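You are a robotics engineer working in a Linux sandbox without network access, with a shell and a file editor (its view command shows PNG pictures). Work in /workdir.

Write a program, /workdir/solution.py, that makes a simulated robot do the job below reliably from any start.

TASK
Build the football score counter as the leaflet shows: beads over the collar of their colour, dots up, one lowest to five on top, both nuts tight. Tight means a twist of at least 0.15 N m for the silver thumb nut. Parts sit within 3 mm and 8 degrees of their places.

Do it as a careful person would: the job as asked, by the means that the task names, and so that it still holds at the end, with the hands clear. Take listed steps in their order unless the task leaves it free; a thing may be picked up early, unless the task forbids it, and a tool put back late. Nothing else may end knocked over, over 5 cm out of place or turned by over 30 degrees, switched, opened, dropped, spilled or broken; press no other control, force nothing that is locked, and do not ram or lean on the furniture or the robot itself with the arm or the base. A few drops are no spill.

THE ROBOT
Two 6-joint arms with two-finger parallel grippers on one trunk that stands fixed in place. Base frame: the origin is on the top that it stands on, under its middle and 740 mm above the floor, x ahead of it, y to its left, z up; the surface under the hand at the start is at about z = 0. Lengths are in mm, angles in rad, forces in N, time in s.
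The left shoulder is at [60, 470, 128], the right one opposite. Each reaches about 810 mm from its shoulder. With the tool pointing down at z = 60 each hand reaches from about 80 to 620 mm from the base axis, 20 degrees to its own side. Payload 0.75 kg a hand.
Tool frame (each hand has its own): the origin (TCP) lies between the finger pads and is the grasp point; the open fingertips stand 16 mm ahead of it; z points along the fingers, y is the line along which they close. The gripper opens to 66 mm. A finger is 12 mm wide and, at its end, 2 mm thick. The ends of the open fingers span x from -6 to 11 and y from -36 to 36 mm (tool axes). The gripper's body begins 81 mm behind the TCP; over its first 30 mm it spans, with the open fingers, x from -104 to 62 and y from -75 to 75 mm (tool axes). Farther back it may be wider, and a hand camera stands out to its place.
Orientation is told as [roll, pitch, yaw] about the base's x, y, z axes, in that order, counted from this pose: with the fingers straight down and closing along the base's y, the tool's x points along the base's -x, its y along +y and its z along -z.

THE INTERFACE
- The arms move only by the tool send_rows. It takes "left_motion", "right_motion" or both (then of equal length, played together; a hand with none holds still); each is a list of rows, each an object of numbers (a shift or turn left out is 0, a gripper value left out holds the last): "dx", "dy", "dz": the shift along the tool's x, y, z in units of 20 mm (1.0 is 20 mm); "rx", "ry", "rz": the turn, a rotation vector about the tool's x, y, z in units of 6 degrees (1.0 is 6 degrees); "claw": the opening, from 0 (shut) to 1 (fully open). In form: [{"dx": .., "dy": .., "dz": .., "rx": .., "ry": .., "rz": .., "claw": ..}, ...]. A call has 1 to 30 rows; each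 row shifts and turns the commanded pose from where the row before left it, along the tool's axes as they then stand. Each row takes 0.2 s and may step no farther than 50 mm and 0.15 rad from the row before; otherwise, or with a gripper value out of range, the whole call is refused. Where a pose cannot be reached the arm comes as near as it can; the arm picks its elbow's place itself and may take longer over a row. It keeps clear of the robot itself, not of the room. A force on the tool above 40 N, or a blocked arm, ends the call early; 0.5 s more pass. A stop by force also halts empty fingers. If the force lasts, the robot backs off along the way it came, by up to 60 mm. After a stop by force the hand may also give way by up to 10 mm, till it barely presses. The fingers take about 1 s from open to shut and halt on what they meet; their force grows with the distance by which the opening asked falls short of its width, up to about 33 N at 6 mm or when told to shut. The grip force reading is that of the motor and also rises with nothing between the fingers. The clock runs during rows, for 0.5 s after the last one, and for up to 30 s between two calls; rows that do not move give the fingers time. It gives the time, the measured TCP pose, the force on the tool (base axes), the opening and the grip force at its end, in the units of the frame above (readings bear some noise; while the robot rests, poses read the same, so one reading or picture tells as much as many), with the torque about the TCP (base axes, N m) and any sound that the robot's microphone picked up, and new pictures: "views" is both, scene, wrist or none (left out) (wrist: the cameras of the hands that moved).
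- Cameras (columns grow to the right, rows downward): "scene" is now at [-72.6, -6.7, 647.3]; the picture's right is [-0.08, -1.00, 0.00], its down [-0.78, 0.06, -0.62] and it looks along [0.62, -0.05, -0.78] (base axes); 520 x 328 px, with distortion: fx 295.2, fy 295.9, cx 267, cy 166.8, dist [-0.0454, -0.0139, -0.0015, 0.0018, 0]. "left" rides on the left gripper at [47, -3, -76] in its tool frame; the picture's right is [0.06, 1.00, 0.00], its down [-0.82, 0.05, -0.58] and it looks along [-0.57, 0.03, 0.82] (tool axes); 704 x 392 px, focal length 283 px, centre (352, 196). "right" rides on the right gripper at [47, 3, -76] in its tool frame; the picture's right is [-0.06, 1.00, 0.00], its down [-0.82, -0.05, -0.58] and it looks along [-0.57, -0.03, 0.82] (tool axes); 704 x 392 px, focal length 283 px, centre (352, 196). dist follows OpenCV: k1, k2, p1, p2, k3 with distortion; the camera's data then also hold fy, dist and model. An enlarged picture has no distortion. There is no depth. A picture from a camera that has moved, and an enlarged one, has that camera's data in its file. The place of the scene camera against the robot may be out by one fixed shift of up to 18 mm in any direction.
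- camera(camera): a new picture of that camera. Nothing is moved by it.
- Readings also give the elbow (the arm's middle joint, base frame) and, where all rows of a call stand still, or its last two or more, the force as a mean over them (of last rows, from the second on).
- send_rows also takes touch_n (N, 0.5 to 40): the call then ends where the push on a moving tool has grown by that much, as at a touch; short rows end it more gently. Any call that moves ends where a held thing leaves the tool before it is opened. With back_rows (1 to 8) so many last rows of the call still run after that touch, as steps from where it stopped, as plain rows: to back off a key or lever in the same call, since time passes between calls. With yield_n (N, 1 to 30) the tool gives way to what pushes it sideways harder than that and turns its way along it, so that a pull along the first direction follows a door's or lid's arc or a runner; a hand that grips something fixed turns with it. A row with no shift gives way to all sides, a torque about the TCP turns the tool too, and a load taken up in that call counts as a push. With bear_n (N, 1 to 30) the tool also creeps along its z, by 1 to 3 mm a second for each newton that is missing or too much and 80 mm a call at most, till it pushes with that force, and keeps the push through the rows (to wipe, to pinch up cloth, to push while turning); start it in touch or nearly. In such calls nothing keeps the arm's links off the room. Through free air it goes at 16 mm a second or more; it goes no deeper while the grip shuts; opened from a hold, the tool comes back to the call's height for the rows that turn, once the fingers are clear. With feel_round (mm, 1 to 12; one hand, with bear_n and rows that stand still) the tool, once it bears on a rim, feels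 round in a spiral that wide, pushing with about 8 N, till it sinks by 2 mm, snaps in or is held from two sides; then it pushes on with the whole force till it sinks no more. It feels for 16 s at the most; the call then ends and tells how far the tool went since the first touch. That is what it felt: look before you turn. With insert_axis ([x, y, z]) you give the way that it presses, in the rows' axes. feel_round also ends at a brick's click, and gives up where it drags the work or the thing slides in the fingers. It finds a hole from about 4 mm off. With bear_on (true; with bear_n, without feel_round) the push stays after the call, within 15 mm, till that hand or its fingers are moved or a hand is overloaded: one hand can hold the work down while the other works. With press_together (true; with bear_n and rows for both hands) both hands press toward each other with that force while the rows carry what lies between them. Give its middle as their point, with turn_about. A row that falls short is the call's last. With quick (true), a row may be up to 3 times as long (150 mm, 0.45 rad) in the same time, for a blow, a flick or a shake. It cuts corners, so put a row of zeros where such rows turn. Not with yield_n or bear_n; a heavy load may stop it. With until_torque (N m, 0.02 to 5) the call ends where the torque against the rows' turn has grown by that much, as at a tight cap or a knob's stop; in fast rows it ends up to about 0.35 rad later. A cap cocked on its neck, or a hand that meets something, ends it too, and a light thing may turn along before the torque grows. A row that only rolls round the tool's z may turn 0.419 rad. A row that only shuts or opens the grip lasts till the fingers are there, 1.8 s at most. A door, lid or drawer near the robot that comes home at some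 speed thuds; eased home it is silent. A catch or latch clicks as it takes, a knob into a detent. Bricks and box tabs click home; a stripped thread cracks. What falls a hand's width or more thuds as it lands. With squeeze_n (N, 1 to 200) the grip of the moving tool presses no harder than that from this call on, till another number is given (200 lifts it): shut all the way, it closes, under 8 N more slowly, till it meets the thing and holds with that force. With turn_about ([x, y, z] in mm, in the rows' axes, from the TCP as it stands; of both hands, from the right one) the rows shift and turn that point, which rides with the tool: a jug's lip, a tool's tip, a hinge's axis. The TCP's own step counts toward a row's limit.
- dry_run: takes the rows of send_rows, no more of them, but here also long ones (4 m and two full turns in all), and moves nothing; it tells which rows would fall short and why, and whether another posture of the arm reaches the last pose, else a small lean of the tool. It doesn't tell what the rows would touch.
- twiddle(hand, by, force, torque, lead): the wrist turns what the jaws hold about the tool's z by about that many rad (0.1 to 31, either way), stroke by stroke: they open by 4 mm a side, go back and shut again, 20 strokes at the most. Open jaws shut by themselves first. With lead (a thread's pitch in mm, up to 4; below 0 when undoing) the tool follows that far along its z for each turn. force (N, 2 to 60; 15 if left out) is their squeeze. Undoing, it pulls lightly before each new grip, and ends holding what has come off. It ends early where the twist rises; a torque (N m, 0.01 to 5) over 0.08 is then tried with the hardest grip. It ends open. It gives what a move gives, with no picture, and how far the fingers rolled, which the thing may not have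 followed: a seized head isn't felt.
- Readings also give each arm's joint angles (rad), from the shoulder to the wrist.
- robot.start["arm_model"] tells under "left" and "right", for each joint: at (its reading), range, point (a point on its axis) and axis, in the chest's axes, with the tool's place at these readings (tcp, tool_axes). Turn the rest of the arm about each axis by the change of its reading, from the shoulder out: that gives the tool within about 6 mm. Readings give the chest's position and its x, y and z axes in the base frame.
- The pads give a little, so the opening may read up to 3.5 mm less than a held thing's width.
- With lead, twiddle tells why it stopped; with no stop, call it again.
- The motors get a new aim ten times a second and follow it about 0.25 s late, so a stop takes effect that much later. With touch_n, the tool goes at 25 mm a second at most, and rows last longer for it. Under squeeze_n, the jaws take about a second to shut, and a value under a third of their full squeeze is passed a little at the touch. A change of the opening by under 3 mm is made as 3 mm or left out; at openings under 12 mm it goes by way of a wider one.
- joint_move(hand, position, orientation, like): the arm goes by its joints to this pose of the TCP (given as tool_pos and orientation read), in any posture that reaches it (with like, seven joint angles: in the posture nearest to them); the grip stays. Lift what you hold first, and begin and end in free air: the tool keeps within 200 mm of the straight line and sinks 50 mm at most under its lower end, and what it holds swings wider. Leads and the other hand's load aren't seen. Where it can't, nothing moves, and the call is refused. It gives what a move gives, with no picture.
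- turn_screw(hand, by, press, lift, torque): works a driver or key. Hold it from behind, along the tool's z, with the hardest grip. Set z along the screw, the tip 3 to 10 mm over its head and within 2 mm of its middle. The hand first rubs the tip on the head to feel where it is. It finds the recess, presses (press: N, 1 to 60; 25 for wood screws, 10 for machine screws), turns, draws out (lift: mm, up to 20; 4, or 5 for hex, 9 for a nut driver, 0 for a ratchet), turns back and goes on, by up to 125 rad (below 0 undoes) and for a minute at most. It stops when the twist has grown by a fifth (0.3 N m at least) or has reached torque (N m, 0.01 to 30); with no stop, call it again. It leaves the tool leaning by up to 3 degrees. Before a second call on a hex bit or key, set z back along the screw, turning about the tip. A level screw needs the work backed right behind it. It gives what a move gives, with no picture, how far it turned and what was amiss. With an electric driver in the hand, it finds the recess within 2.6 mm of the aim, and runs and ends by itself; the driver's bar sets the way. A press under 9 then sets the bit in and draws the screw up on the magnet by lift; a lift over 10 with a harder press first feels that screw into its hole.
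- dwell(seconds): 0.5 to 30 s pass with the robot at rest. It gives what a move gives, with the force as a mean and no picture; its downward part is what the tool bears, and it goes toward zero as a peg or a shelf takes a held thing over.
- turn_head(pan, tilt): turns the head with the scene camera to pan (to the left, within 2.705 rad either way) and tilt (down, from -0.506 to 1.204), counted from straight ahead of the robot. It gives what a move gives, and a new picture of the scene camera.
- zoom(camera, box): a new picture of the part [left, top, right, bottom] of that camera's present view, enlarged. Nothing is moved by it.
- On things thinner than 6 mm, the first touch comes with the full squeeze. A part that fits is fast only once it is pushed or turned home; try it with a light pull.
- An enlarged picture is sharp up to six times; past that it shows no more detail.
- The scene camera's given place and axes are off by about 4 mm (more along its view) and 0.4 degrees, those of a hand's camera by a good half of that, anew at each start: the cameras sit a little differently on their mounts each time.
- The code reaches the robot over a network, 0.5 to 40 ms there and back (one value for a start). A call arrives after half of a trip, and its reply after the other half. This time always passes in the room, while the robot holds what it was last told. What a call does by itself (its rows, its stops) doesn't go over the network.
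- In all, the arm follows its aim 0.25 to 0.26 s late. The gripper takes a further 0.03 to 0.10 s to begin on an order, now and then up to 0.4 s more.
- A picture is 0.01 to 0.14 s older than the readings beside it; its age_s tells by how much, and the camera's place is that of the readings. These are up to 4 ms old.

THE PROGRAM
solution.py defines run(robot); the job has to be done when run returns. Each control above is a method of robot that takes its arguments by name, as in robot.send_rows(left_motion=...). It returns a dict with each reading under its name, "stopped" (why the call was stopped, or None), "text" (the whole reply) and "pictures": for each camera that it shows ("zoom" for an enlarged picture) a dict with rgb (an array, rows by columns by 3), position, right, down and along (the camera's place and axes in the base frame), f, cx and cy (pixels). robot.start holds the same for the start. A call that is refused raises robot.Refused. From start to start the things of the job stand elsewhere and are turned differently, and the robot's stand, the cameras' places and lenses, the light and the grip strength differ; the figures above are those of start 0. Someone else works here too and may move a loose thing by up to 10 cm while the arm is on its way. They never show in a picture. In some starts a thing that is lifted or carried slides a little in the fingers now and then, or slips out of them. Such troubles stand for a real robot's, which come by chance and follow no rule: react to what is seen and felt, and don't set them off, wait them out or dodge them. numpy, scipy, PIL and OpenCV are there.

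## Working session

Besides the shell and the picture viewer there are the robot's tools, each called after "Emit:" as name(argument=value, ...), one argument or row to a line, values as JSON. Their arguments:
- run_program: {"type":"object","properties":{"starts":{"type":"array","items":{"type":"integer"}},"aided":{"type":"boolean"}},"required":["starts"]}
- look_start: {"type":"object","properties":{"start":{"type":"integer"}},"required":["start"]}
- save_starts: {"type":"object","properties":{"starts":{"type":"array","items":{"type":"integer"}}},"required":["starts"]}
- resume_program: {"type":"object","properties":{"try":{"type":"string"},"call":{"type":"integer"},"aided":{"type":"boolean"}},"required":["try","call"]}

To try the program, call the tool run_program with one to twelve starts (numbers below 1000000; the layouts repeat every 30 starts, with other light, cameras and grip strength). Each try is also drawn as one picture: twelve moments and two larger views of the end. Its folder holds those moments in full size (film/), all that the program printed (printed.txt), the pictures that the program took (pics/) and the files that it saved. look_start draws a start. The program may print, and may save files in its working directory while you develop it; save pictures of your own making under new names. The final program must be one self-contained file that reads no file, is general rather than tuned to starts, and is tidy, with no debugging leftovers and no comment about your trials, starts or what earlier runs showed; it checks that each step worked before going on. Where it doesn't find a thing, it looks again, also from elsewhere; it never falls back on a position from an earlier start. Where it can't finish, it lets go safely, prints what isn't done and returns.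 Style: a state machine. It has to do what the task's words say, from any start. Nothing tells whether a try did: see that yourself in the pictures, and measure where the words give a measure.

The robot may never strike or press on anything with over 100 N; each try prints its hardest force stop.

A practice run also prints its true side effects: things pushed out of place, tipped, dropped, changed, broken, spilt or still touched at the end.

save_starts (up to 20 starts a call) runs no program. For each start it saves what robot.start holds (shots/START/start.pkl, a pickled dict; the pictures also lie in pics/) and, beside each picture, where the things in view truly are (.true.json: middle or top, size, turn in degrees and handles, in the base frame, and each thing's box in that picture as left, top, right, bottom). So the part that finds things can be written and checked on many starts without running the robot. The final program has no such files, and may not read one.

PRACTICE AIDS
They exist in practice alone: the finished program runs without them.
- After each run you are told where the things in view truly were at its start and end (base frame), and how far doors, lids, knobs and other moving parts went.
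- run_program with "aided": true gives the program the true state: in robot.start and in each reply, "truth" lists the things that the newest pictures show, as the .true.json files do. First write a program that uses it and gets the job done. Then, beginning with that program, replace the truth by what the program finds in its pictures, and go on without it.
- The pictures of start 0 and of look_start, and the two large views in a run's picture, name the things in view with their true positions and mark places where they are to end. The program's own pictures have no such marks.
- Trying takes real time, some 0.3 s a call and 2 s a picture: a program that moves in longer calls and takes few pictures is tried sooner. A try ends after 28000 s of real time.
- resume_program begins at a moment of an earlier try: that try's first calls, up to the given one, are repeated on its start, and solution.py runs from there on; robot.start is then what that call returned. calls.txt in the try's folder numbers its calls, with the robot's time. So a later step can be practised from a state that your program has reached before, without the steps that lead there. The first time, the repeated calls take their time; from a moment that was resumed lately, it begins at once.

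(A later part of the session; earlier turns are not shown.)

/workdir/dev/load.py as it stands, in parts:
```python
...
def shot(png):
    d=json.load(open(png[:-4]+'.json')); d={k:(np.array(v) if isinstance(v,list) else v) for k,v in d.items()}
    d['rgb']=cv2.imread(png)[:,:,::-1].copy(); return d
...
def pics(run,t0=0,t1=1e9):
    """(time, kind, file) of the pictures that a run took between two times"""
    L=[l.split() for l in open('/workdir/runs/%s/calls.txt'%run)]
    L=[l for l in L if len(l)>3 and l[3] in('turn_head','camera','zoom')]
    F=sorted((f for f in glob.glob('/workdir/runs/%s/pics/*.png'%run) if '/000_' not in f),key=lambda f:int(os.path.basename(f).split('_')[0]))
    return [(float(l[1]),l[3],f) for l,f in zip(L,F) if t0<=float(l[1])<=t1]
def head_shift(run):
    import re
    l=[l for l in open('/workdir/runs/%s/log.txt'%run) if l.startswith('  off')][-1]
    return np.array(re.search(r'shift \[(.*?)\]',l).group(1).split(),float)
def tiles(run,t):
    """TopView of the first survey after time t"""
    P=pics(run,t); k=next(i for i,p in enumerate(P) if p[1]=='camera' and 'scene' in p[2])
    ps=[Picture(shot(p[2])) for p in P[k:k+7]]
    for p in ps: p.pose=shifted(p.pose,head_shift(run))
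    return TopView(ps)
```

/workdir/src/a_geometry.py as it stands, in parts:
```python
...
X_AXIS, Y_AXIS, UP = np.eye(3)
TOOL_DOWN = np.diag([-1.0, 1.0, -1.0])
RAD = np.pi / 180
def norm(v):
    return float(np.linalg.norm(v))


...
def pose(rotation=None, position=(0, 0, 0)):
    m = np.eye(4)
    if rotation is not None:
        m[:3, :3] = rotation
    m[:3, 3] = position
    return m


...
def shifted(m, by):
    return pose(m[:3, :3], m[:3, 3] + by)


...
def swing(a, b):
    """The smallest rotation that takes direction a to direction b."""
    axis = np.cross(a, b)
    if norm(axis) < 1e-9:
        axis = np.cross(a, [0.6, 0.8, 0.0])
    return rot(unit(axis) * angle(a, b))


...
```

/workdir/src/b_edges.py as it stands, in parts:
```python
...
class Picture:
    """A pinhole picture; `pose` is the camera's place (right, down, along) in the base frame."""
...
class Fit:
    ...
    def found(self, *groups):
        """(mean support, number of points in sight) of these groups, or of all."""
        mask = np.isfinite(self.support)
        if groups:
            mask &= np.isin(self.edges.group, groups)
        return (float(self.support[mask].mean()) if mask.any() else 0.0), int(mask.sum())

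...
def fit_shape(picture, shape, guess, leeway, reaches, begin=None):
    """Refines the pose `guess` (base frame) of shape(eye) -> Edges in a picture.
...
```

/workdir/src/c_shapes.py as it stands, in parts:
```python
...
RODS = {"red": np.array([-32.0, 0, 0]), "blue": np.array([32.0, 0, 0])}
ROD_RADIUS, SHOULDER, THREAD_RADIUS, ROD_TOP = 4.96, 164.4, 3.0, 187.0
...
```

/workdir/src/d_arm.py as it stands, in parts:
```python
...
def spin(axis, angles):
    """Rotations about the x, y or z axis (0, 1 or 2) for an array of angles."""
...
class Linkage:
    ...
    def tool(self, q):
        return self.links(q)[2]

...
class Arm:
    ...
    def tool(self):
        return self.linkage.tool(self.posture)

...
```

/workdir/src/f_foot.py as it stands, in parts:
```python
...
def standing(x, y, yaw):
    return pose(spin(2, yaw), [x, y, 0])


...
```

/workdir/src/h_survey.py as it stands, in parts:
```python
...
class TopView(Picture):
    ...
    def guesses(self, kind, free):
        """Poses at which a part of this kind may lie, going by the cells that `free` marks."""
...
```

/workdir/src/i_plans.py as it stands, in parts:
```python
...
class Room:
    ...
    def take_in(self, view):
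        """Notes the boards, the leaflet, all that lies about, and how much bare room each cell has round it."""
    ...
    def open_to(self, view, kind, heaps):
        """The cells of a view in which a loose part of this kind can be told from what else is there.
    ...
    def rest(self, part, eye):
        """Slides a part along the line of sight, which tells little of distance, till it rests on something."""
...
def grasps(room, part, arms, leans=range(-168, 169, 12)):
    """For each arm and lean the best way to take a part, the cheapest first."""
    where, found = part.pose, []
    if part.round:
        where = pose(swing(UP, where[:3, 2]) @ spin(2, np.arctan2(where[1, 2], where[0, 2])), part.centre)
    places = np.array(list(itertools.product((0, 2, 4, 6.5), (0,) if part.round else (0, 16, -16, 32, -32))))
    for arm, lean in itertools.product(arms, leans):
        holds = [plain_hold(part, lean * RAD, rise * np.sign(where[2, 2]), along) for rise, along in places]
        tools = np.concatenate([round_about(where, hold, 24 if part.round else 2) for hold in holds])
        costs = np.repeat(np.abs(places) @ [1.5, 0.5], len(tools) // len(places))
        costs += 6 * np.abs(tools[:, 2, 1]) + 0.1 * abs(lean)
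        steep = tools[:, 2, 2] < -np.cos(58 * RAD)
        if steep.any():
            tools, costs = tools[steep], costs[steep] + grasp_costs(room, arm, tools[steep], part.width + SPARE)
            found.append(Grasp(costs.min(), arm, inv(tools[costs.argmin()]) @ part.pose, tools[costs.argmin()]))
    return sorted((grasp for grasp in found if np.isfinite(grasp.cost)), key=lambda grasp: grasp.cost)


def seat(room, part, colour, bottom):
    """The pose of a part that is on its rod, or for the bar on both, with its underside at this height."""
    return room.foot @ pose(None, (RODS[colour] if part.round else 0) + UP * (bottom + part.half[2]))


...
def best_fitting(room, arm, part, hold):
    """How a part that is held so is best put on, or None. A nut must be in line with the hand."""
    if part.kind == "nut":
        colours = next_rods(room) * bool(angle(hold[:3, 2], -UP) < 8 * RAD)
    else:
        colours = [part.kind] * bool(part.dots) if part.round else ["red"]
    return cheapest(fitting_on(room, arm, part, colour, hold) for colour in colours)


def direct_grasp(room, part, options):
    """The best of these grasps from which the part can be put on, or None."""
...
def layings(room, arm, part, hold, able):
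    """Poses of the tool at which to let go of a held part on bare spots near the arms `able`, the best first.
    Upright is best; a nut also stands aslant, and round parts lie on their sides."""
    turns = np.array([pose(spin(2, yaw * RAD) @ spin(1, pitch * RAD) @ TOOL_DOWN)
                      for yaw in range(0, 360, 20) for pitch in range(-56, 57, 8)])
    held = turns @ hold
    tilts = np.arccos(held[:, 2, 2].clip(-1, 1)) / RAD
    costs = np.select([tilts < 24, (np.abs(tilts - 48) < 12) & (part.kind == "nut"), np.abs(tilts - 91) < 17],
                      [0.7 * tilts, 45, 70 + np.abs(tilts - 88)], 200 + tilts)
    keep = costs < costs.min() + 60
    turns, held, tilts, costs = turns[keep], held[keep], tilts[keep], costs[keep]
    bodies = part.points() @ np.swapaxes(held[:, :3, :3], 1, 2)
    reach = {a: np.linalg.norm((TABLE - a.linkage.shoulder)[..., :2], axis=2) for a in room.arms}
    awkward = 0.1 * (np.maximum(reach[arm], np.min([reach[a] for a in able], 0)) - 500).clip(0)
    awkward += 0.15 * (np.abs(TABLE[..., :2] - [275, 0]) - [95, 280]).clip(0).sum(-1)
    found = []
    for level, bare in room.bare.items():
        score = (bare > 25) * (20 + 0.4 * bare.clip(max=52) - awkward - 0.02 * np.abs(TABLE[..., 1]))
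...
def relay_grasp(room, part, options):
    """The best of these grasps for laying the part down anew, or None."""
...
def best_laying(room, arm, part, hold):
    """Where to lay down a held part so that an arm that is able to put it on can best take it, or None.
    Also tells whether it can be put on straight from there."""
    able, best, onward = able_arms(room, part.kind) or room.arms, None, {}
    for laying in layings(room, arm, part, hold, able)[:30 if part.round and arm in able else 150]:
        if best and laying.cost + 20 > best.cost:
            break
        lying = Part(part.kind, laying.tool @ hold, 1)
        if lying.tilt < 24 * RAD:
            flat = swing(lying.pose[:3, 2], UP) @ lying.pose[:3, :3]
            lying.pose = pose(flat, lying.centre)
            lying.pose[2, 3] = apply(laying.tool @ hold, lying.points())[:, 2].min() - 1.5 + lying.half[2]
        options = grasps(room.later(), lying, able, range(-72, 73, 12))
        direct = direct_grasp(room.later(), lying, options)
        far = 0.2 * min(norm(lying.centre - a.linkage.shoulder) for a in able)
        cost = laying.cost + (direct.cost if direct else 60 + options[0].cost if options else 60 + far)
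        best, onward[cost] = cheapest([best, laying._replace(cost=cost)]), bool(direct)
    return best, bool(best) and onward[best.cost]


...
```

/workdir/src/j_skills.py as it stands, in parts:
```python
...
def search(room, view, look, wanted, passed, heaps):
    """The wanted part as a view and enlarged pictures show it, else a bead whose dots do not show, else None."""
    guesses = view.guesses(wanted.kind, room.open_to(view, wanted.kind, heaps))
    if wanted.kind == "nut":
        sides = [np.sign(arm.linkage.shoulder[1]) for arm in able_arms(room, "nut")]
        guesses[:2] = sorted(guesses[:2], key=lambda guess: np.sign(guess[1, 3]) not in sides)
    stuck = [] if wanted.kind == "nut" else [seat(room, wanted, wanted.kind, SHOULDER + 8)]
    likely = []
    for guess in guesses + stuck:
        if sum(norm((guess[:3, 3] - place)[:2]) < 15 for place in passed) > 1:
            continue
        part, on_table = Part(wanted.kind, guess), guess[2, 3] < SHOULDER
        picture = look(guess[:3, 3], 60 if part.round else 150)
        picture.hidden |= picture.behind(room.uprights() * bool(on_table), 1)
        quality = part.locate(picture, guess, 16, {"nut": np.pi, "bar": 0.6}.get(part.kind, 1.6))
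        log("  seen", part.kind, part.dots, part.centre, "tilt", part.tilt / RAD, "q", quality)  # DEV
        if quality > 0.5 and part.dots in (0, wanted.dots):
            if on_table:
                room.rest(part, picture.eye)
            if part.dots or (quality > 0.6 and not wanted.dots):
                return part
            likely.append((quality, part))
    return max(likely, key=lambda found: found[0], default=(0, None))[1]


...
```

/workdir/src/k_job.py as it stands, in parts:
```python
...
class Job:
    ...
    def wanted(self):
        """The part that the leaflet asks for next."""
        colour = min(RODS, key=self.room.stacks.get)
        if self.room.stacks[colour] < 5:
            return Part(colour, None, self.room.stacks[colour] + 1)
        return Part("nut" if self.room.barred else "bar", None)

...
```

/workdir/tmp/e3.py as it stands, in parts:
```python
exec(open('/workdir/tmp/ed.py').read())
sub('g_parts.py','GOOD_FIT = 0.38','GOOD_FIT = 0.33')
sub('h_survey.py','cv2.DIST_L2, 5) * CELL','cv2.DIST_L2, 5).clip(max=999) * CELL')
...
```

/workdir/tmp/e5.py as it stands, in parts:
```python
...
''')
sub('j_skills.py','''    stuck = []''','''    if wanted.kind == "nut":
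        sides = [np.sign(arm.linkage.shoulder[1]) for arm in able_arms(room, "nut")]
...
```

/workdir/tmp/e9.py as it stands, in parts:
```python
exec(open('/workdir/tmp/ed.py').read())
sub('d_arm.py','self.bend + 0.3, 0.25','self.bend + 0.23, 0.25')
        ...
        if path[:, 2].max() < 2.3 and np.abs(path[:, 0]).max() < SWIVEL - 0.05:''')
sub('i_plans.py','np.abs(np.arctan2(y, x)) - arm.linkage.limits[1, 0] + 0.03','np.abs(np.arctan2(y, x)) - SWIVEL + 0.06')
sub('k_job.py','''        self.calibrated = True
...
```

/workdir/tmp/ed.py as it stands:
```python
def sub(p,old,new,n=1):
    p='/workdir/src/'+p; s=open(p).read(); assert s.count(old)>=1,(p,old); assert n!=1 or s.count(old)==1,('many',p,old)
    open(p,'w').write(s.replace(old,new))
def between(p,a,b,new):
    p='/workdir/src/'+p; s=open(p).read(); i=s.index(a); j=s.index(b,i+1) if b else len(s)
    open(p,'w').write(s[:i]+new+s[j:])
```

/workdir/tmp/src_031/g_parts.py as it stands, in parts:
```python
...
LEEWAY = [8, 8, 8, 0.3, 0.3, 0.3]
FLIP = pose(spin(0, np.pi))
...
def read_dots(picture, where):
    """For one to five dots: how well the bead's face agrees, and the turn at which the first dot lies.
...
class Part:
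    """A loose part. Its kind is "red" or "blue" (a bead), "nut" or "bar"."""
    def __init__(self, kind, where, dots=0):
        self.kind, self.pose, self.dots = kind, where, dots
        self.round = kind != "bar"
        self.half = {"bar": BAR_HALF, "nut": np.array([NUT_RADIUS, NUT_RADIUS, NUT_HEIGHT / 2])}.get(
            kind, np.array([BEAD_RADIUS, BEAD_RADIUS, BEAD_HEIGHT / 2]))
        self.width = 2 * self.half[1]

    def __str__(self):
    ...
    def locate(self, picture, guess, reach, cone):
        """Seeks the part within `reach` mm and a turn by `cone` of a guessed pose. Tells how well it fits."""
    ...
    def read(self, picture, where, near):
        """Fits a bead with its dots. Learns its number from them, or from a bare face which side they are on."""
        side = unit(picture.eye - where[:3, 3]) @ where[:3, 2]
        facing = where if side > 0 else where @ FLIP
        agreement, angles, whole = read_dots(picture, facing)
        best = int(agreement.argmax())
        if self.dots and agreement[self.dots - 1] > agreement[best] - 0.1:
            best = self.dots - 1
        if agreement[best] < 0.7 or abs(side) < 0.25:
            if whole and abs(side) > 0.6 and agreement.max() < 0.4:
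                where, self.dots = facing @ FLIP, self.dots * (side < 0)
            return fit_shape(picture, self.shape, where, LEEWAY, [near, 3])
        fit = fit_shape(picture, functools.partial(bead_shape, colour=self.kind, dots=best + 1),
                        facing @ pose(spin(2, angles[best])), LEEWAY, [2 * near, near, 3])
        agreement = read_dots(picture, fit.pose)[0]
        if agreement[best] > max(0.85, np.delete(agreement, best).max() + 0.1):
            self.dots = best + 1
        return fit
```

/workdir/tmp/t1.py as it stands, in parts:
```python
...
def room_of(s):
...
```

View /workdir/tmp/m.png

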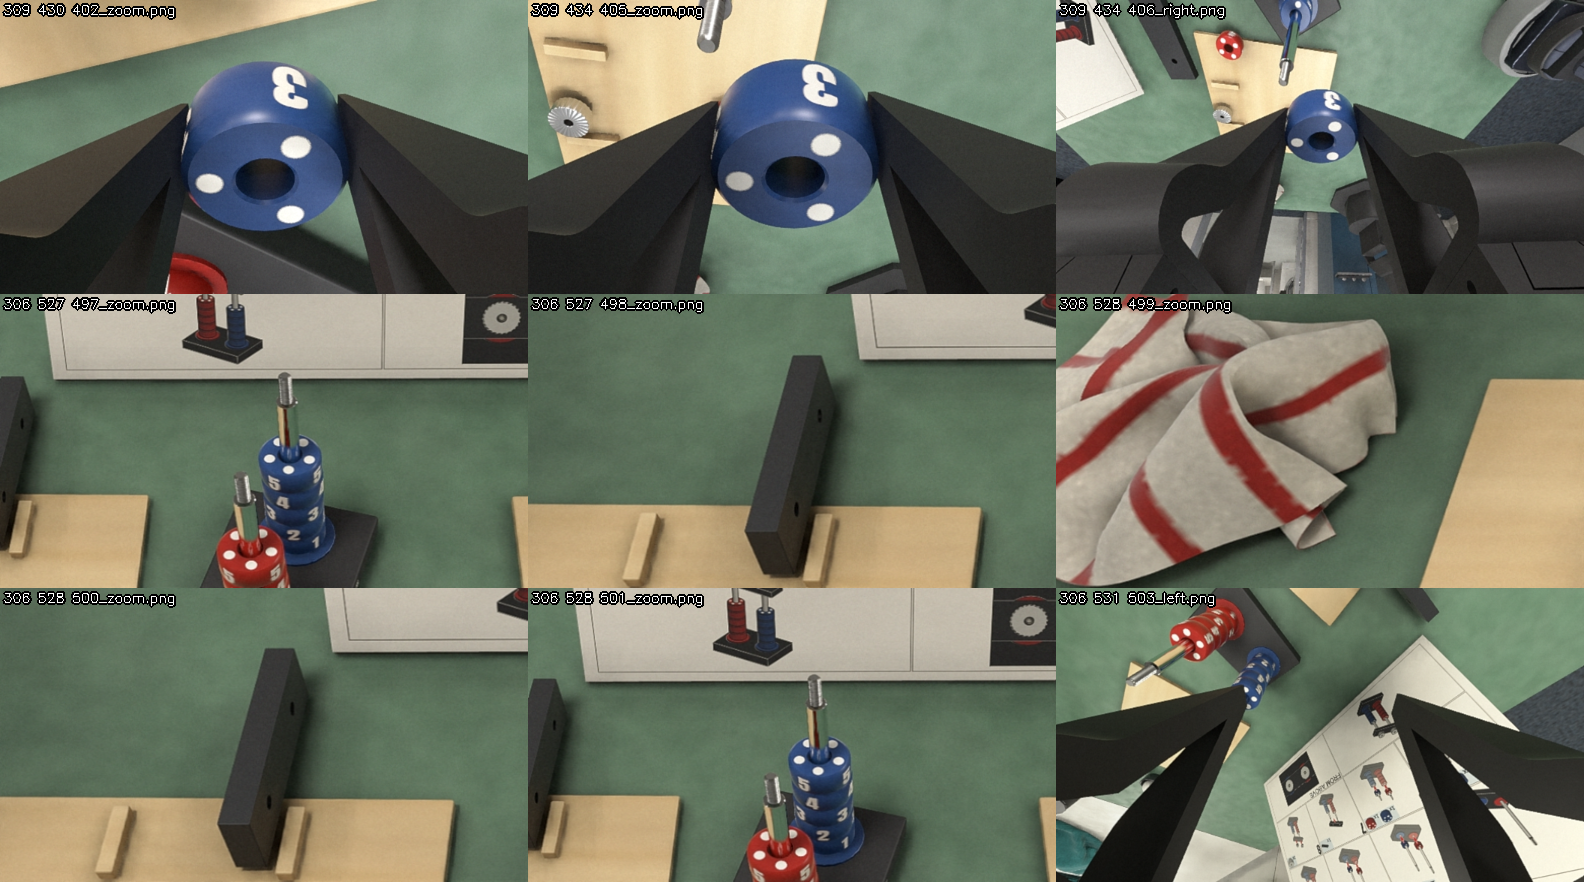

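```bash
cd /workdir && python - <<'E'
exec(open('tmp/ed.py').read())
between('g_parts.py','        if agreement[best] < 0.7 or abs(side) < 0.25:',None,'''        if agreement[best] >= 0.7 and abs(side) > 0.25:
            fit = fit_shape(picture, functools.partial(bead_shape, colour=self.kind, dots=best + 1),
                            facing @ pose(spin(2, angles[best])), LEEWAY, [2 * near, near, 3])
            if min(fit.found("dots")[0], fit.found("hole")[0]) > 0.45:    # not a glint or a printed figure
                agreement, _, whole = read_dots(picture, fit.pose)
                if agreement[best] > max(0.85, np.delete(agreement, best).max() + 0.1) and (whole or not self.dots):
                    self.dots = best + 1
                return fit
        elif whole and abs(side) > 0.6 and agreement.max() < 0.4:
            where, self.dots = facing @ FLIP, self.dots * (side < 0)
        return fit_shape(picture, self.shape, where, LEEWAY, [near, 3])
''')
sub('g_parts.py','''        self.width = 2 * self.half[1]
''','''        self.on_edge = kind == "bar" and where is not None and abs(where[2, 1]) > 0.7
        self.width = 2 * self.half[2 if self.on_edge else 1]    # between the fingers
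''')
sub('j_skills.py','''    stuck = [] if wanted.kind == "nut" else [seat(room, wanted, wanted.kind, SHOULDER + 8)]
    likely = []
    for guess in guesses + stuck:
        if sum(norm((guess[:3, 3] - place)[:2]) < 15 for place in passed) > 1:
            continue
''','''    else:
        on_edge = [] if wanted.round else [guess @ pose(spin(0, np.pi / 2)) for guess in guesses]
        guesses += on_edge + [seat(room, wanted, wanted.kind, SHOULDER + 8)]
    likely = []
    for guess in guesses:
''')
sub('j_skills.py','''                room.rest(part, picture.eye)
            if part.dots or''','''                room.rest(part, picture.eye)
            if sum(norm((part.centre - place)[:2]) < 15 for place in passed) > 1:
                continue
            if part.dots or''')
sub('i_plans.py','''        where = pose(swing(UP, where[:3, 2]) @ spin(2, np.arctan2(where[1, 2], where[0, 2])), part.centre)
''','''        where = pose(swing(UP, where[:3, 2]) @ spin(2, np.arctan2(where[1, 2], where[0, 2])), part.centre)
    elif part.on_edge:
        where = where @ pose(spin(0, -np.sign(where[2, 1]) * np.pi / 2))
''')
sub('i_plans.py','''        colours = [part.kind] * bool(part.dots) if part.round else ["red"]
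''','''        colours = [part.kind] * bool(part.dots) if part.round else ["red"] * (not part.on_edge)
''')
sub('i_plans.py','''    Upright is best; a nut also stands aslant, and round parts lie on their sides."""
    turns = np.array([pose(spin(2, yaw * RAD) @ spin(1, pitch * RAD) @ TOOL_DOWN)
                      for yaw in range(0, 360, 20) for pitch in range(-56, 57, 8)])
    held = turns @ hold
    tilts = np.arccos(held[:, 2, 2].clip(-1, 1)) / RAD
''','''    Upright is best; a nut also stands aslant, and round parts lie on their sides.
    A bar that stood on edge is leant over so far that it lies down flat."""
    turns = np.array([pose(spin(2, yaw * RAD) @ spin(0, roll * RAD) @ spin(1, pitch * RAD) @ TOOL_DOWN)
                      for roll in ((-38, 38) if part.on_edge else (0,))
                      for yaw in range(0, 360, 20) for pitch in range(-56, 57, 8)])
    held = turns @ hold
    tilts = (np.arcsin(np.abs(held[:, 2, 0])) if part.on_edge else np.arccos(held[:, 2, 2].clip(-1, 1))) / RAD
''')
sub('i_plans.py','''        if best and laying.cost + 20 > best.cost:
            break
        lying = Part''','''        if part.on_edge:
            return laying, True
        if best and laying.cost + 20 > best.cost:
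            break
        lying = Part''')
E
sed -n '/^def search/,/^def straightened/p' src/j_skills.py
cat > tmp/t24.py <<'E'
exec(open('/workdir/tmp/t1.py').read().split("if __name__=='__main__':\n  for s in")[0])
def log(*a,**k): print(*a)
run='032_start306'; os.chdir('/tmp')
room=room_of(6); room.stacks=dict.fromkeys(RODS,5); room.foot=standing(249.03,44.36,-15.89*RAD)
view=tiles(run,525); room.take_in(view)
G=view.guesses('bar',room.open_to(view,'bar',0))
P=[p for p in pics(run,527,529)]
pic=Picture(shot([p[2] for p in P if '498_' in p[2]][0])); pic.pose=shifted(pic.pose,head_shift(run))
ims=[]
for g in G:
    if norm(g[:2,3]-[345,210])>30: continue
    g=g@pose(spin(0,np.pi/2)); part=Part('bar',g); q=part.locate(pic,g,16,.6); print(g[:3,3],q,part.centre,part.pose[:3,:3].ravel(),part.on_edge)
    room.rest(part,pic.eye); print(part.centre)
room.part=part; room.take_in(view)
t0=time.time(); o=grasps(room,part,room.arms); print(len(o),[(round(g.cost),g.arm.name) for g in o[:5]],direct_grasp(room,part,o))
g=relay_grasp(room,part,o); print(g.cost,g.arm.name,g.tool,g.hold,time.time()-t0)
l=best_laying(room,g.arm,part,g.hold)[0]; print(l.cost,l.tool,l.tool@g.hold)
E
python tmp/t24.py
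```

```text
def search(room, view, look, wanted, passed, heaps):
    """The wanted part as a view and enlarged pictures show it, else a bead whose dots do not show, else None."""
    guesses = view.guesses(wanted.kind, room.open_to(view, wanted.kind, heaps))
    if wanted.kind == "nut":
        sides = [np.sign(arm.linkage.shoulder[1]) for arm in able_arms(room, "nut")]
        guesses[:2] = sorted(guesses[:2], key=lambda guess: np.sign(guess[1, 3]) not in sides)
    else:
        on_edge = [] if wanted.round else [guess @ pose(spin(0, np.pi / 2)) for guess in guesses]
        guesses += on_edge + [seat(room, wanted, wanted.kind, SHOULDER + 8)]
    likely = []
    for guess in guesses:
        part, on_table = Part(wanted.kind, guess), guess[2, 3] < SHOULDER
        picture = look(guess[:3, 3], 60 if part.round else 150)
        picture.hidden |= picture.behind(room.uprights() * bool(on_table), 1)
        quality = part.locate(picture, guess, 16, {"nut": np.pi, "bar": 0.6}.get(part.kind, 1.6))
        log("  seen", part.kind, part.dots, part.centre, "tilt", part.tilt / RAD, "q", quality)  # DEV
        if quality > 0.5 and part.dots in (0, wanted.dots):
            if on_table:
                room.rest(part, picture.eye)
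            if sum(norm((part.centre - place)[:2]) < 15 for place in passed) > 1:
                continue
            if part.dots or (quality > 0.6 and not wanted.dots):
                return part
            likely.append((quality, part))
    return max(likely, key=lambda found: found[0], default=(0, None))[1]


def straightened(part):
[358.67 216.05  14.  ] 0.5578698293077511 [336.49 211.03  27.27] [-0.99  0.11 -0.01 -0.01 -0.01  1.    0.11  0.99  0.01] True
[338.38 211.98  24.48]
[357.91 216.35  14.  ] 0.5579590685316498 [336.45 211.01  27.32] [-0.99  0.11 -0.01 -0.01 -0.01  1.    0.11  0.99  0.01] True
[338.34 211.96  24.54]
10 [(1, 'left'), (2, 'left'), (2, 'left'), (3, 'left'), (4, 'left')] None
8.394453470058025 left [[ -1.    -0.01   0.1  337.46]
 [ -0.01   1.     0.01 211.88]
 [ -0.1    0.01  -1.    33.49]
 [  0.     0.     0.     1.  ]] [[ 0.98 -0.21  0.    0.  ]
 [-0.    0.    1.    0.  ]
 [-0.21 -0.98 -0.    9.  ]
 [ 0.    0.    0.    1.  ]] 1.7880198955535889
6.659687539126851 [[ -0.    -0.78  -0.63 185.68]
 [ -0.98  -0.14   0.17 217.48]
 [ -0.22   0.62  -0.76  38.07]
 [  0.     0.     0.     1.  ]] [[  0.13   0.62  -0.78 180.  ]
 [ -0.99   0.04  -0.14 219.  ]
 [ -0.05   0.79   0.62  31.26]
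 [  0.     0.     0.     1.  ]]
```

Emit:
save_starts(
  starts=[306],
)

```text
shots/306: start.pkl, pics/000_scene.true.json, pics/000_right.true.json, pics/000_left.true.json
```

```bash
cd /workdir && ls src dev tmp | head -120 && wc -l src/*.py
```

```text
dev:
__pycache__
common.py
data.py
drop.py
exp1.py
exp2.py
exp3.py
exp4.py
exp5.py
exp6.py
kin.py
load.py
post.py

src:
a_geometry.py
b_edges.py
c_shapes.py
d_arm.py
e_room.py
f_foot.py
g_parts.py
h_survey.py
i_plans.py
j_skills.py
k_job.py

tmp:
a1.py
a2.py
an.py
an2.py
an3.py
ba.py
body.py
dbg.py
e1.py
e2.py
e3.py
e4.py
e5.py
e6.py
e7.py
e8.py
e9.py
ed.py
fit_bar_close.pkl
fit_number_close.pkl
fit_nut_close.pkl
foot0.py
fr.py
leaf.png
lint.py
m.png
m.py
m2.png
m_close.png
m_scene.png
meas.pkl
meas.py
mont.py
n1.py
nutset.pkl
nutset.py
o0
o1
o1.txt
p1.py
p2.py
p3.py
p4.py
prof
q.py
s1.py
s2.py
s3.py
s4.py
smoke.py
src_029
src_031
sum.sh
sv.py
sv2.py
sv3.py
t1.py
t10.py
t11.py
t12.py
t13.py
t14.py
t2.py
t20.py
t21.py
t22.pkl
t22.py
t23.pkl
t23.py
t24.py
t3.py
t4.py
t5.py
t6.py
t7.py
t8.py
t9.py
top.log
v1.py
v2.py
v3.py
views.py
   103 src/a_geometry.py
   278 src/b_edges.py
   128 src/c_shapes.py
   339 src/d_arm.py
   148 src/e_room.py
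   109 src/f_foot.py
   134 src/g_parts.py
   203 src/h_survey.py
   403 src/i_plans.py
   157 src/j_skills.py
   463 src/k_job.py
  2465 total
```

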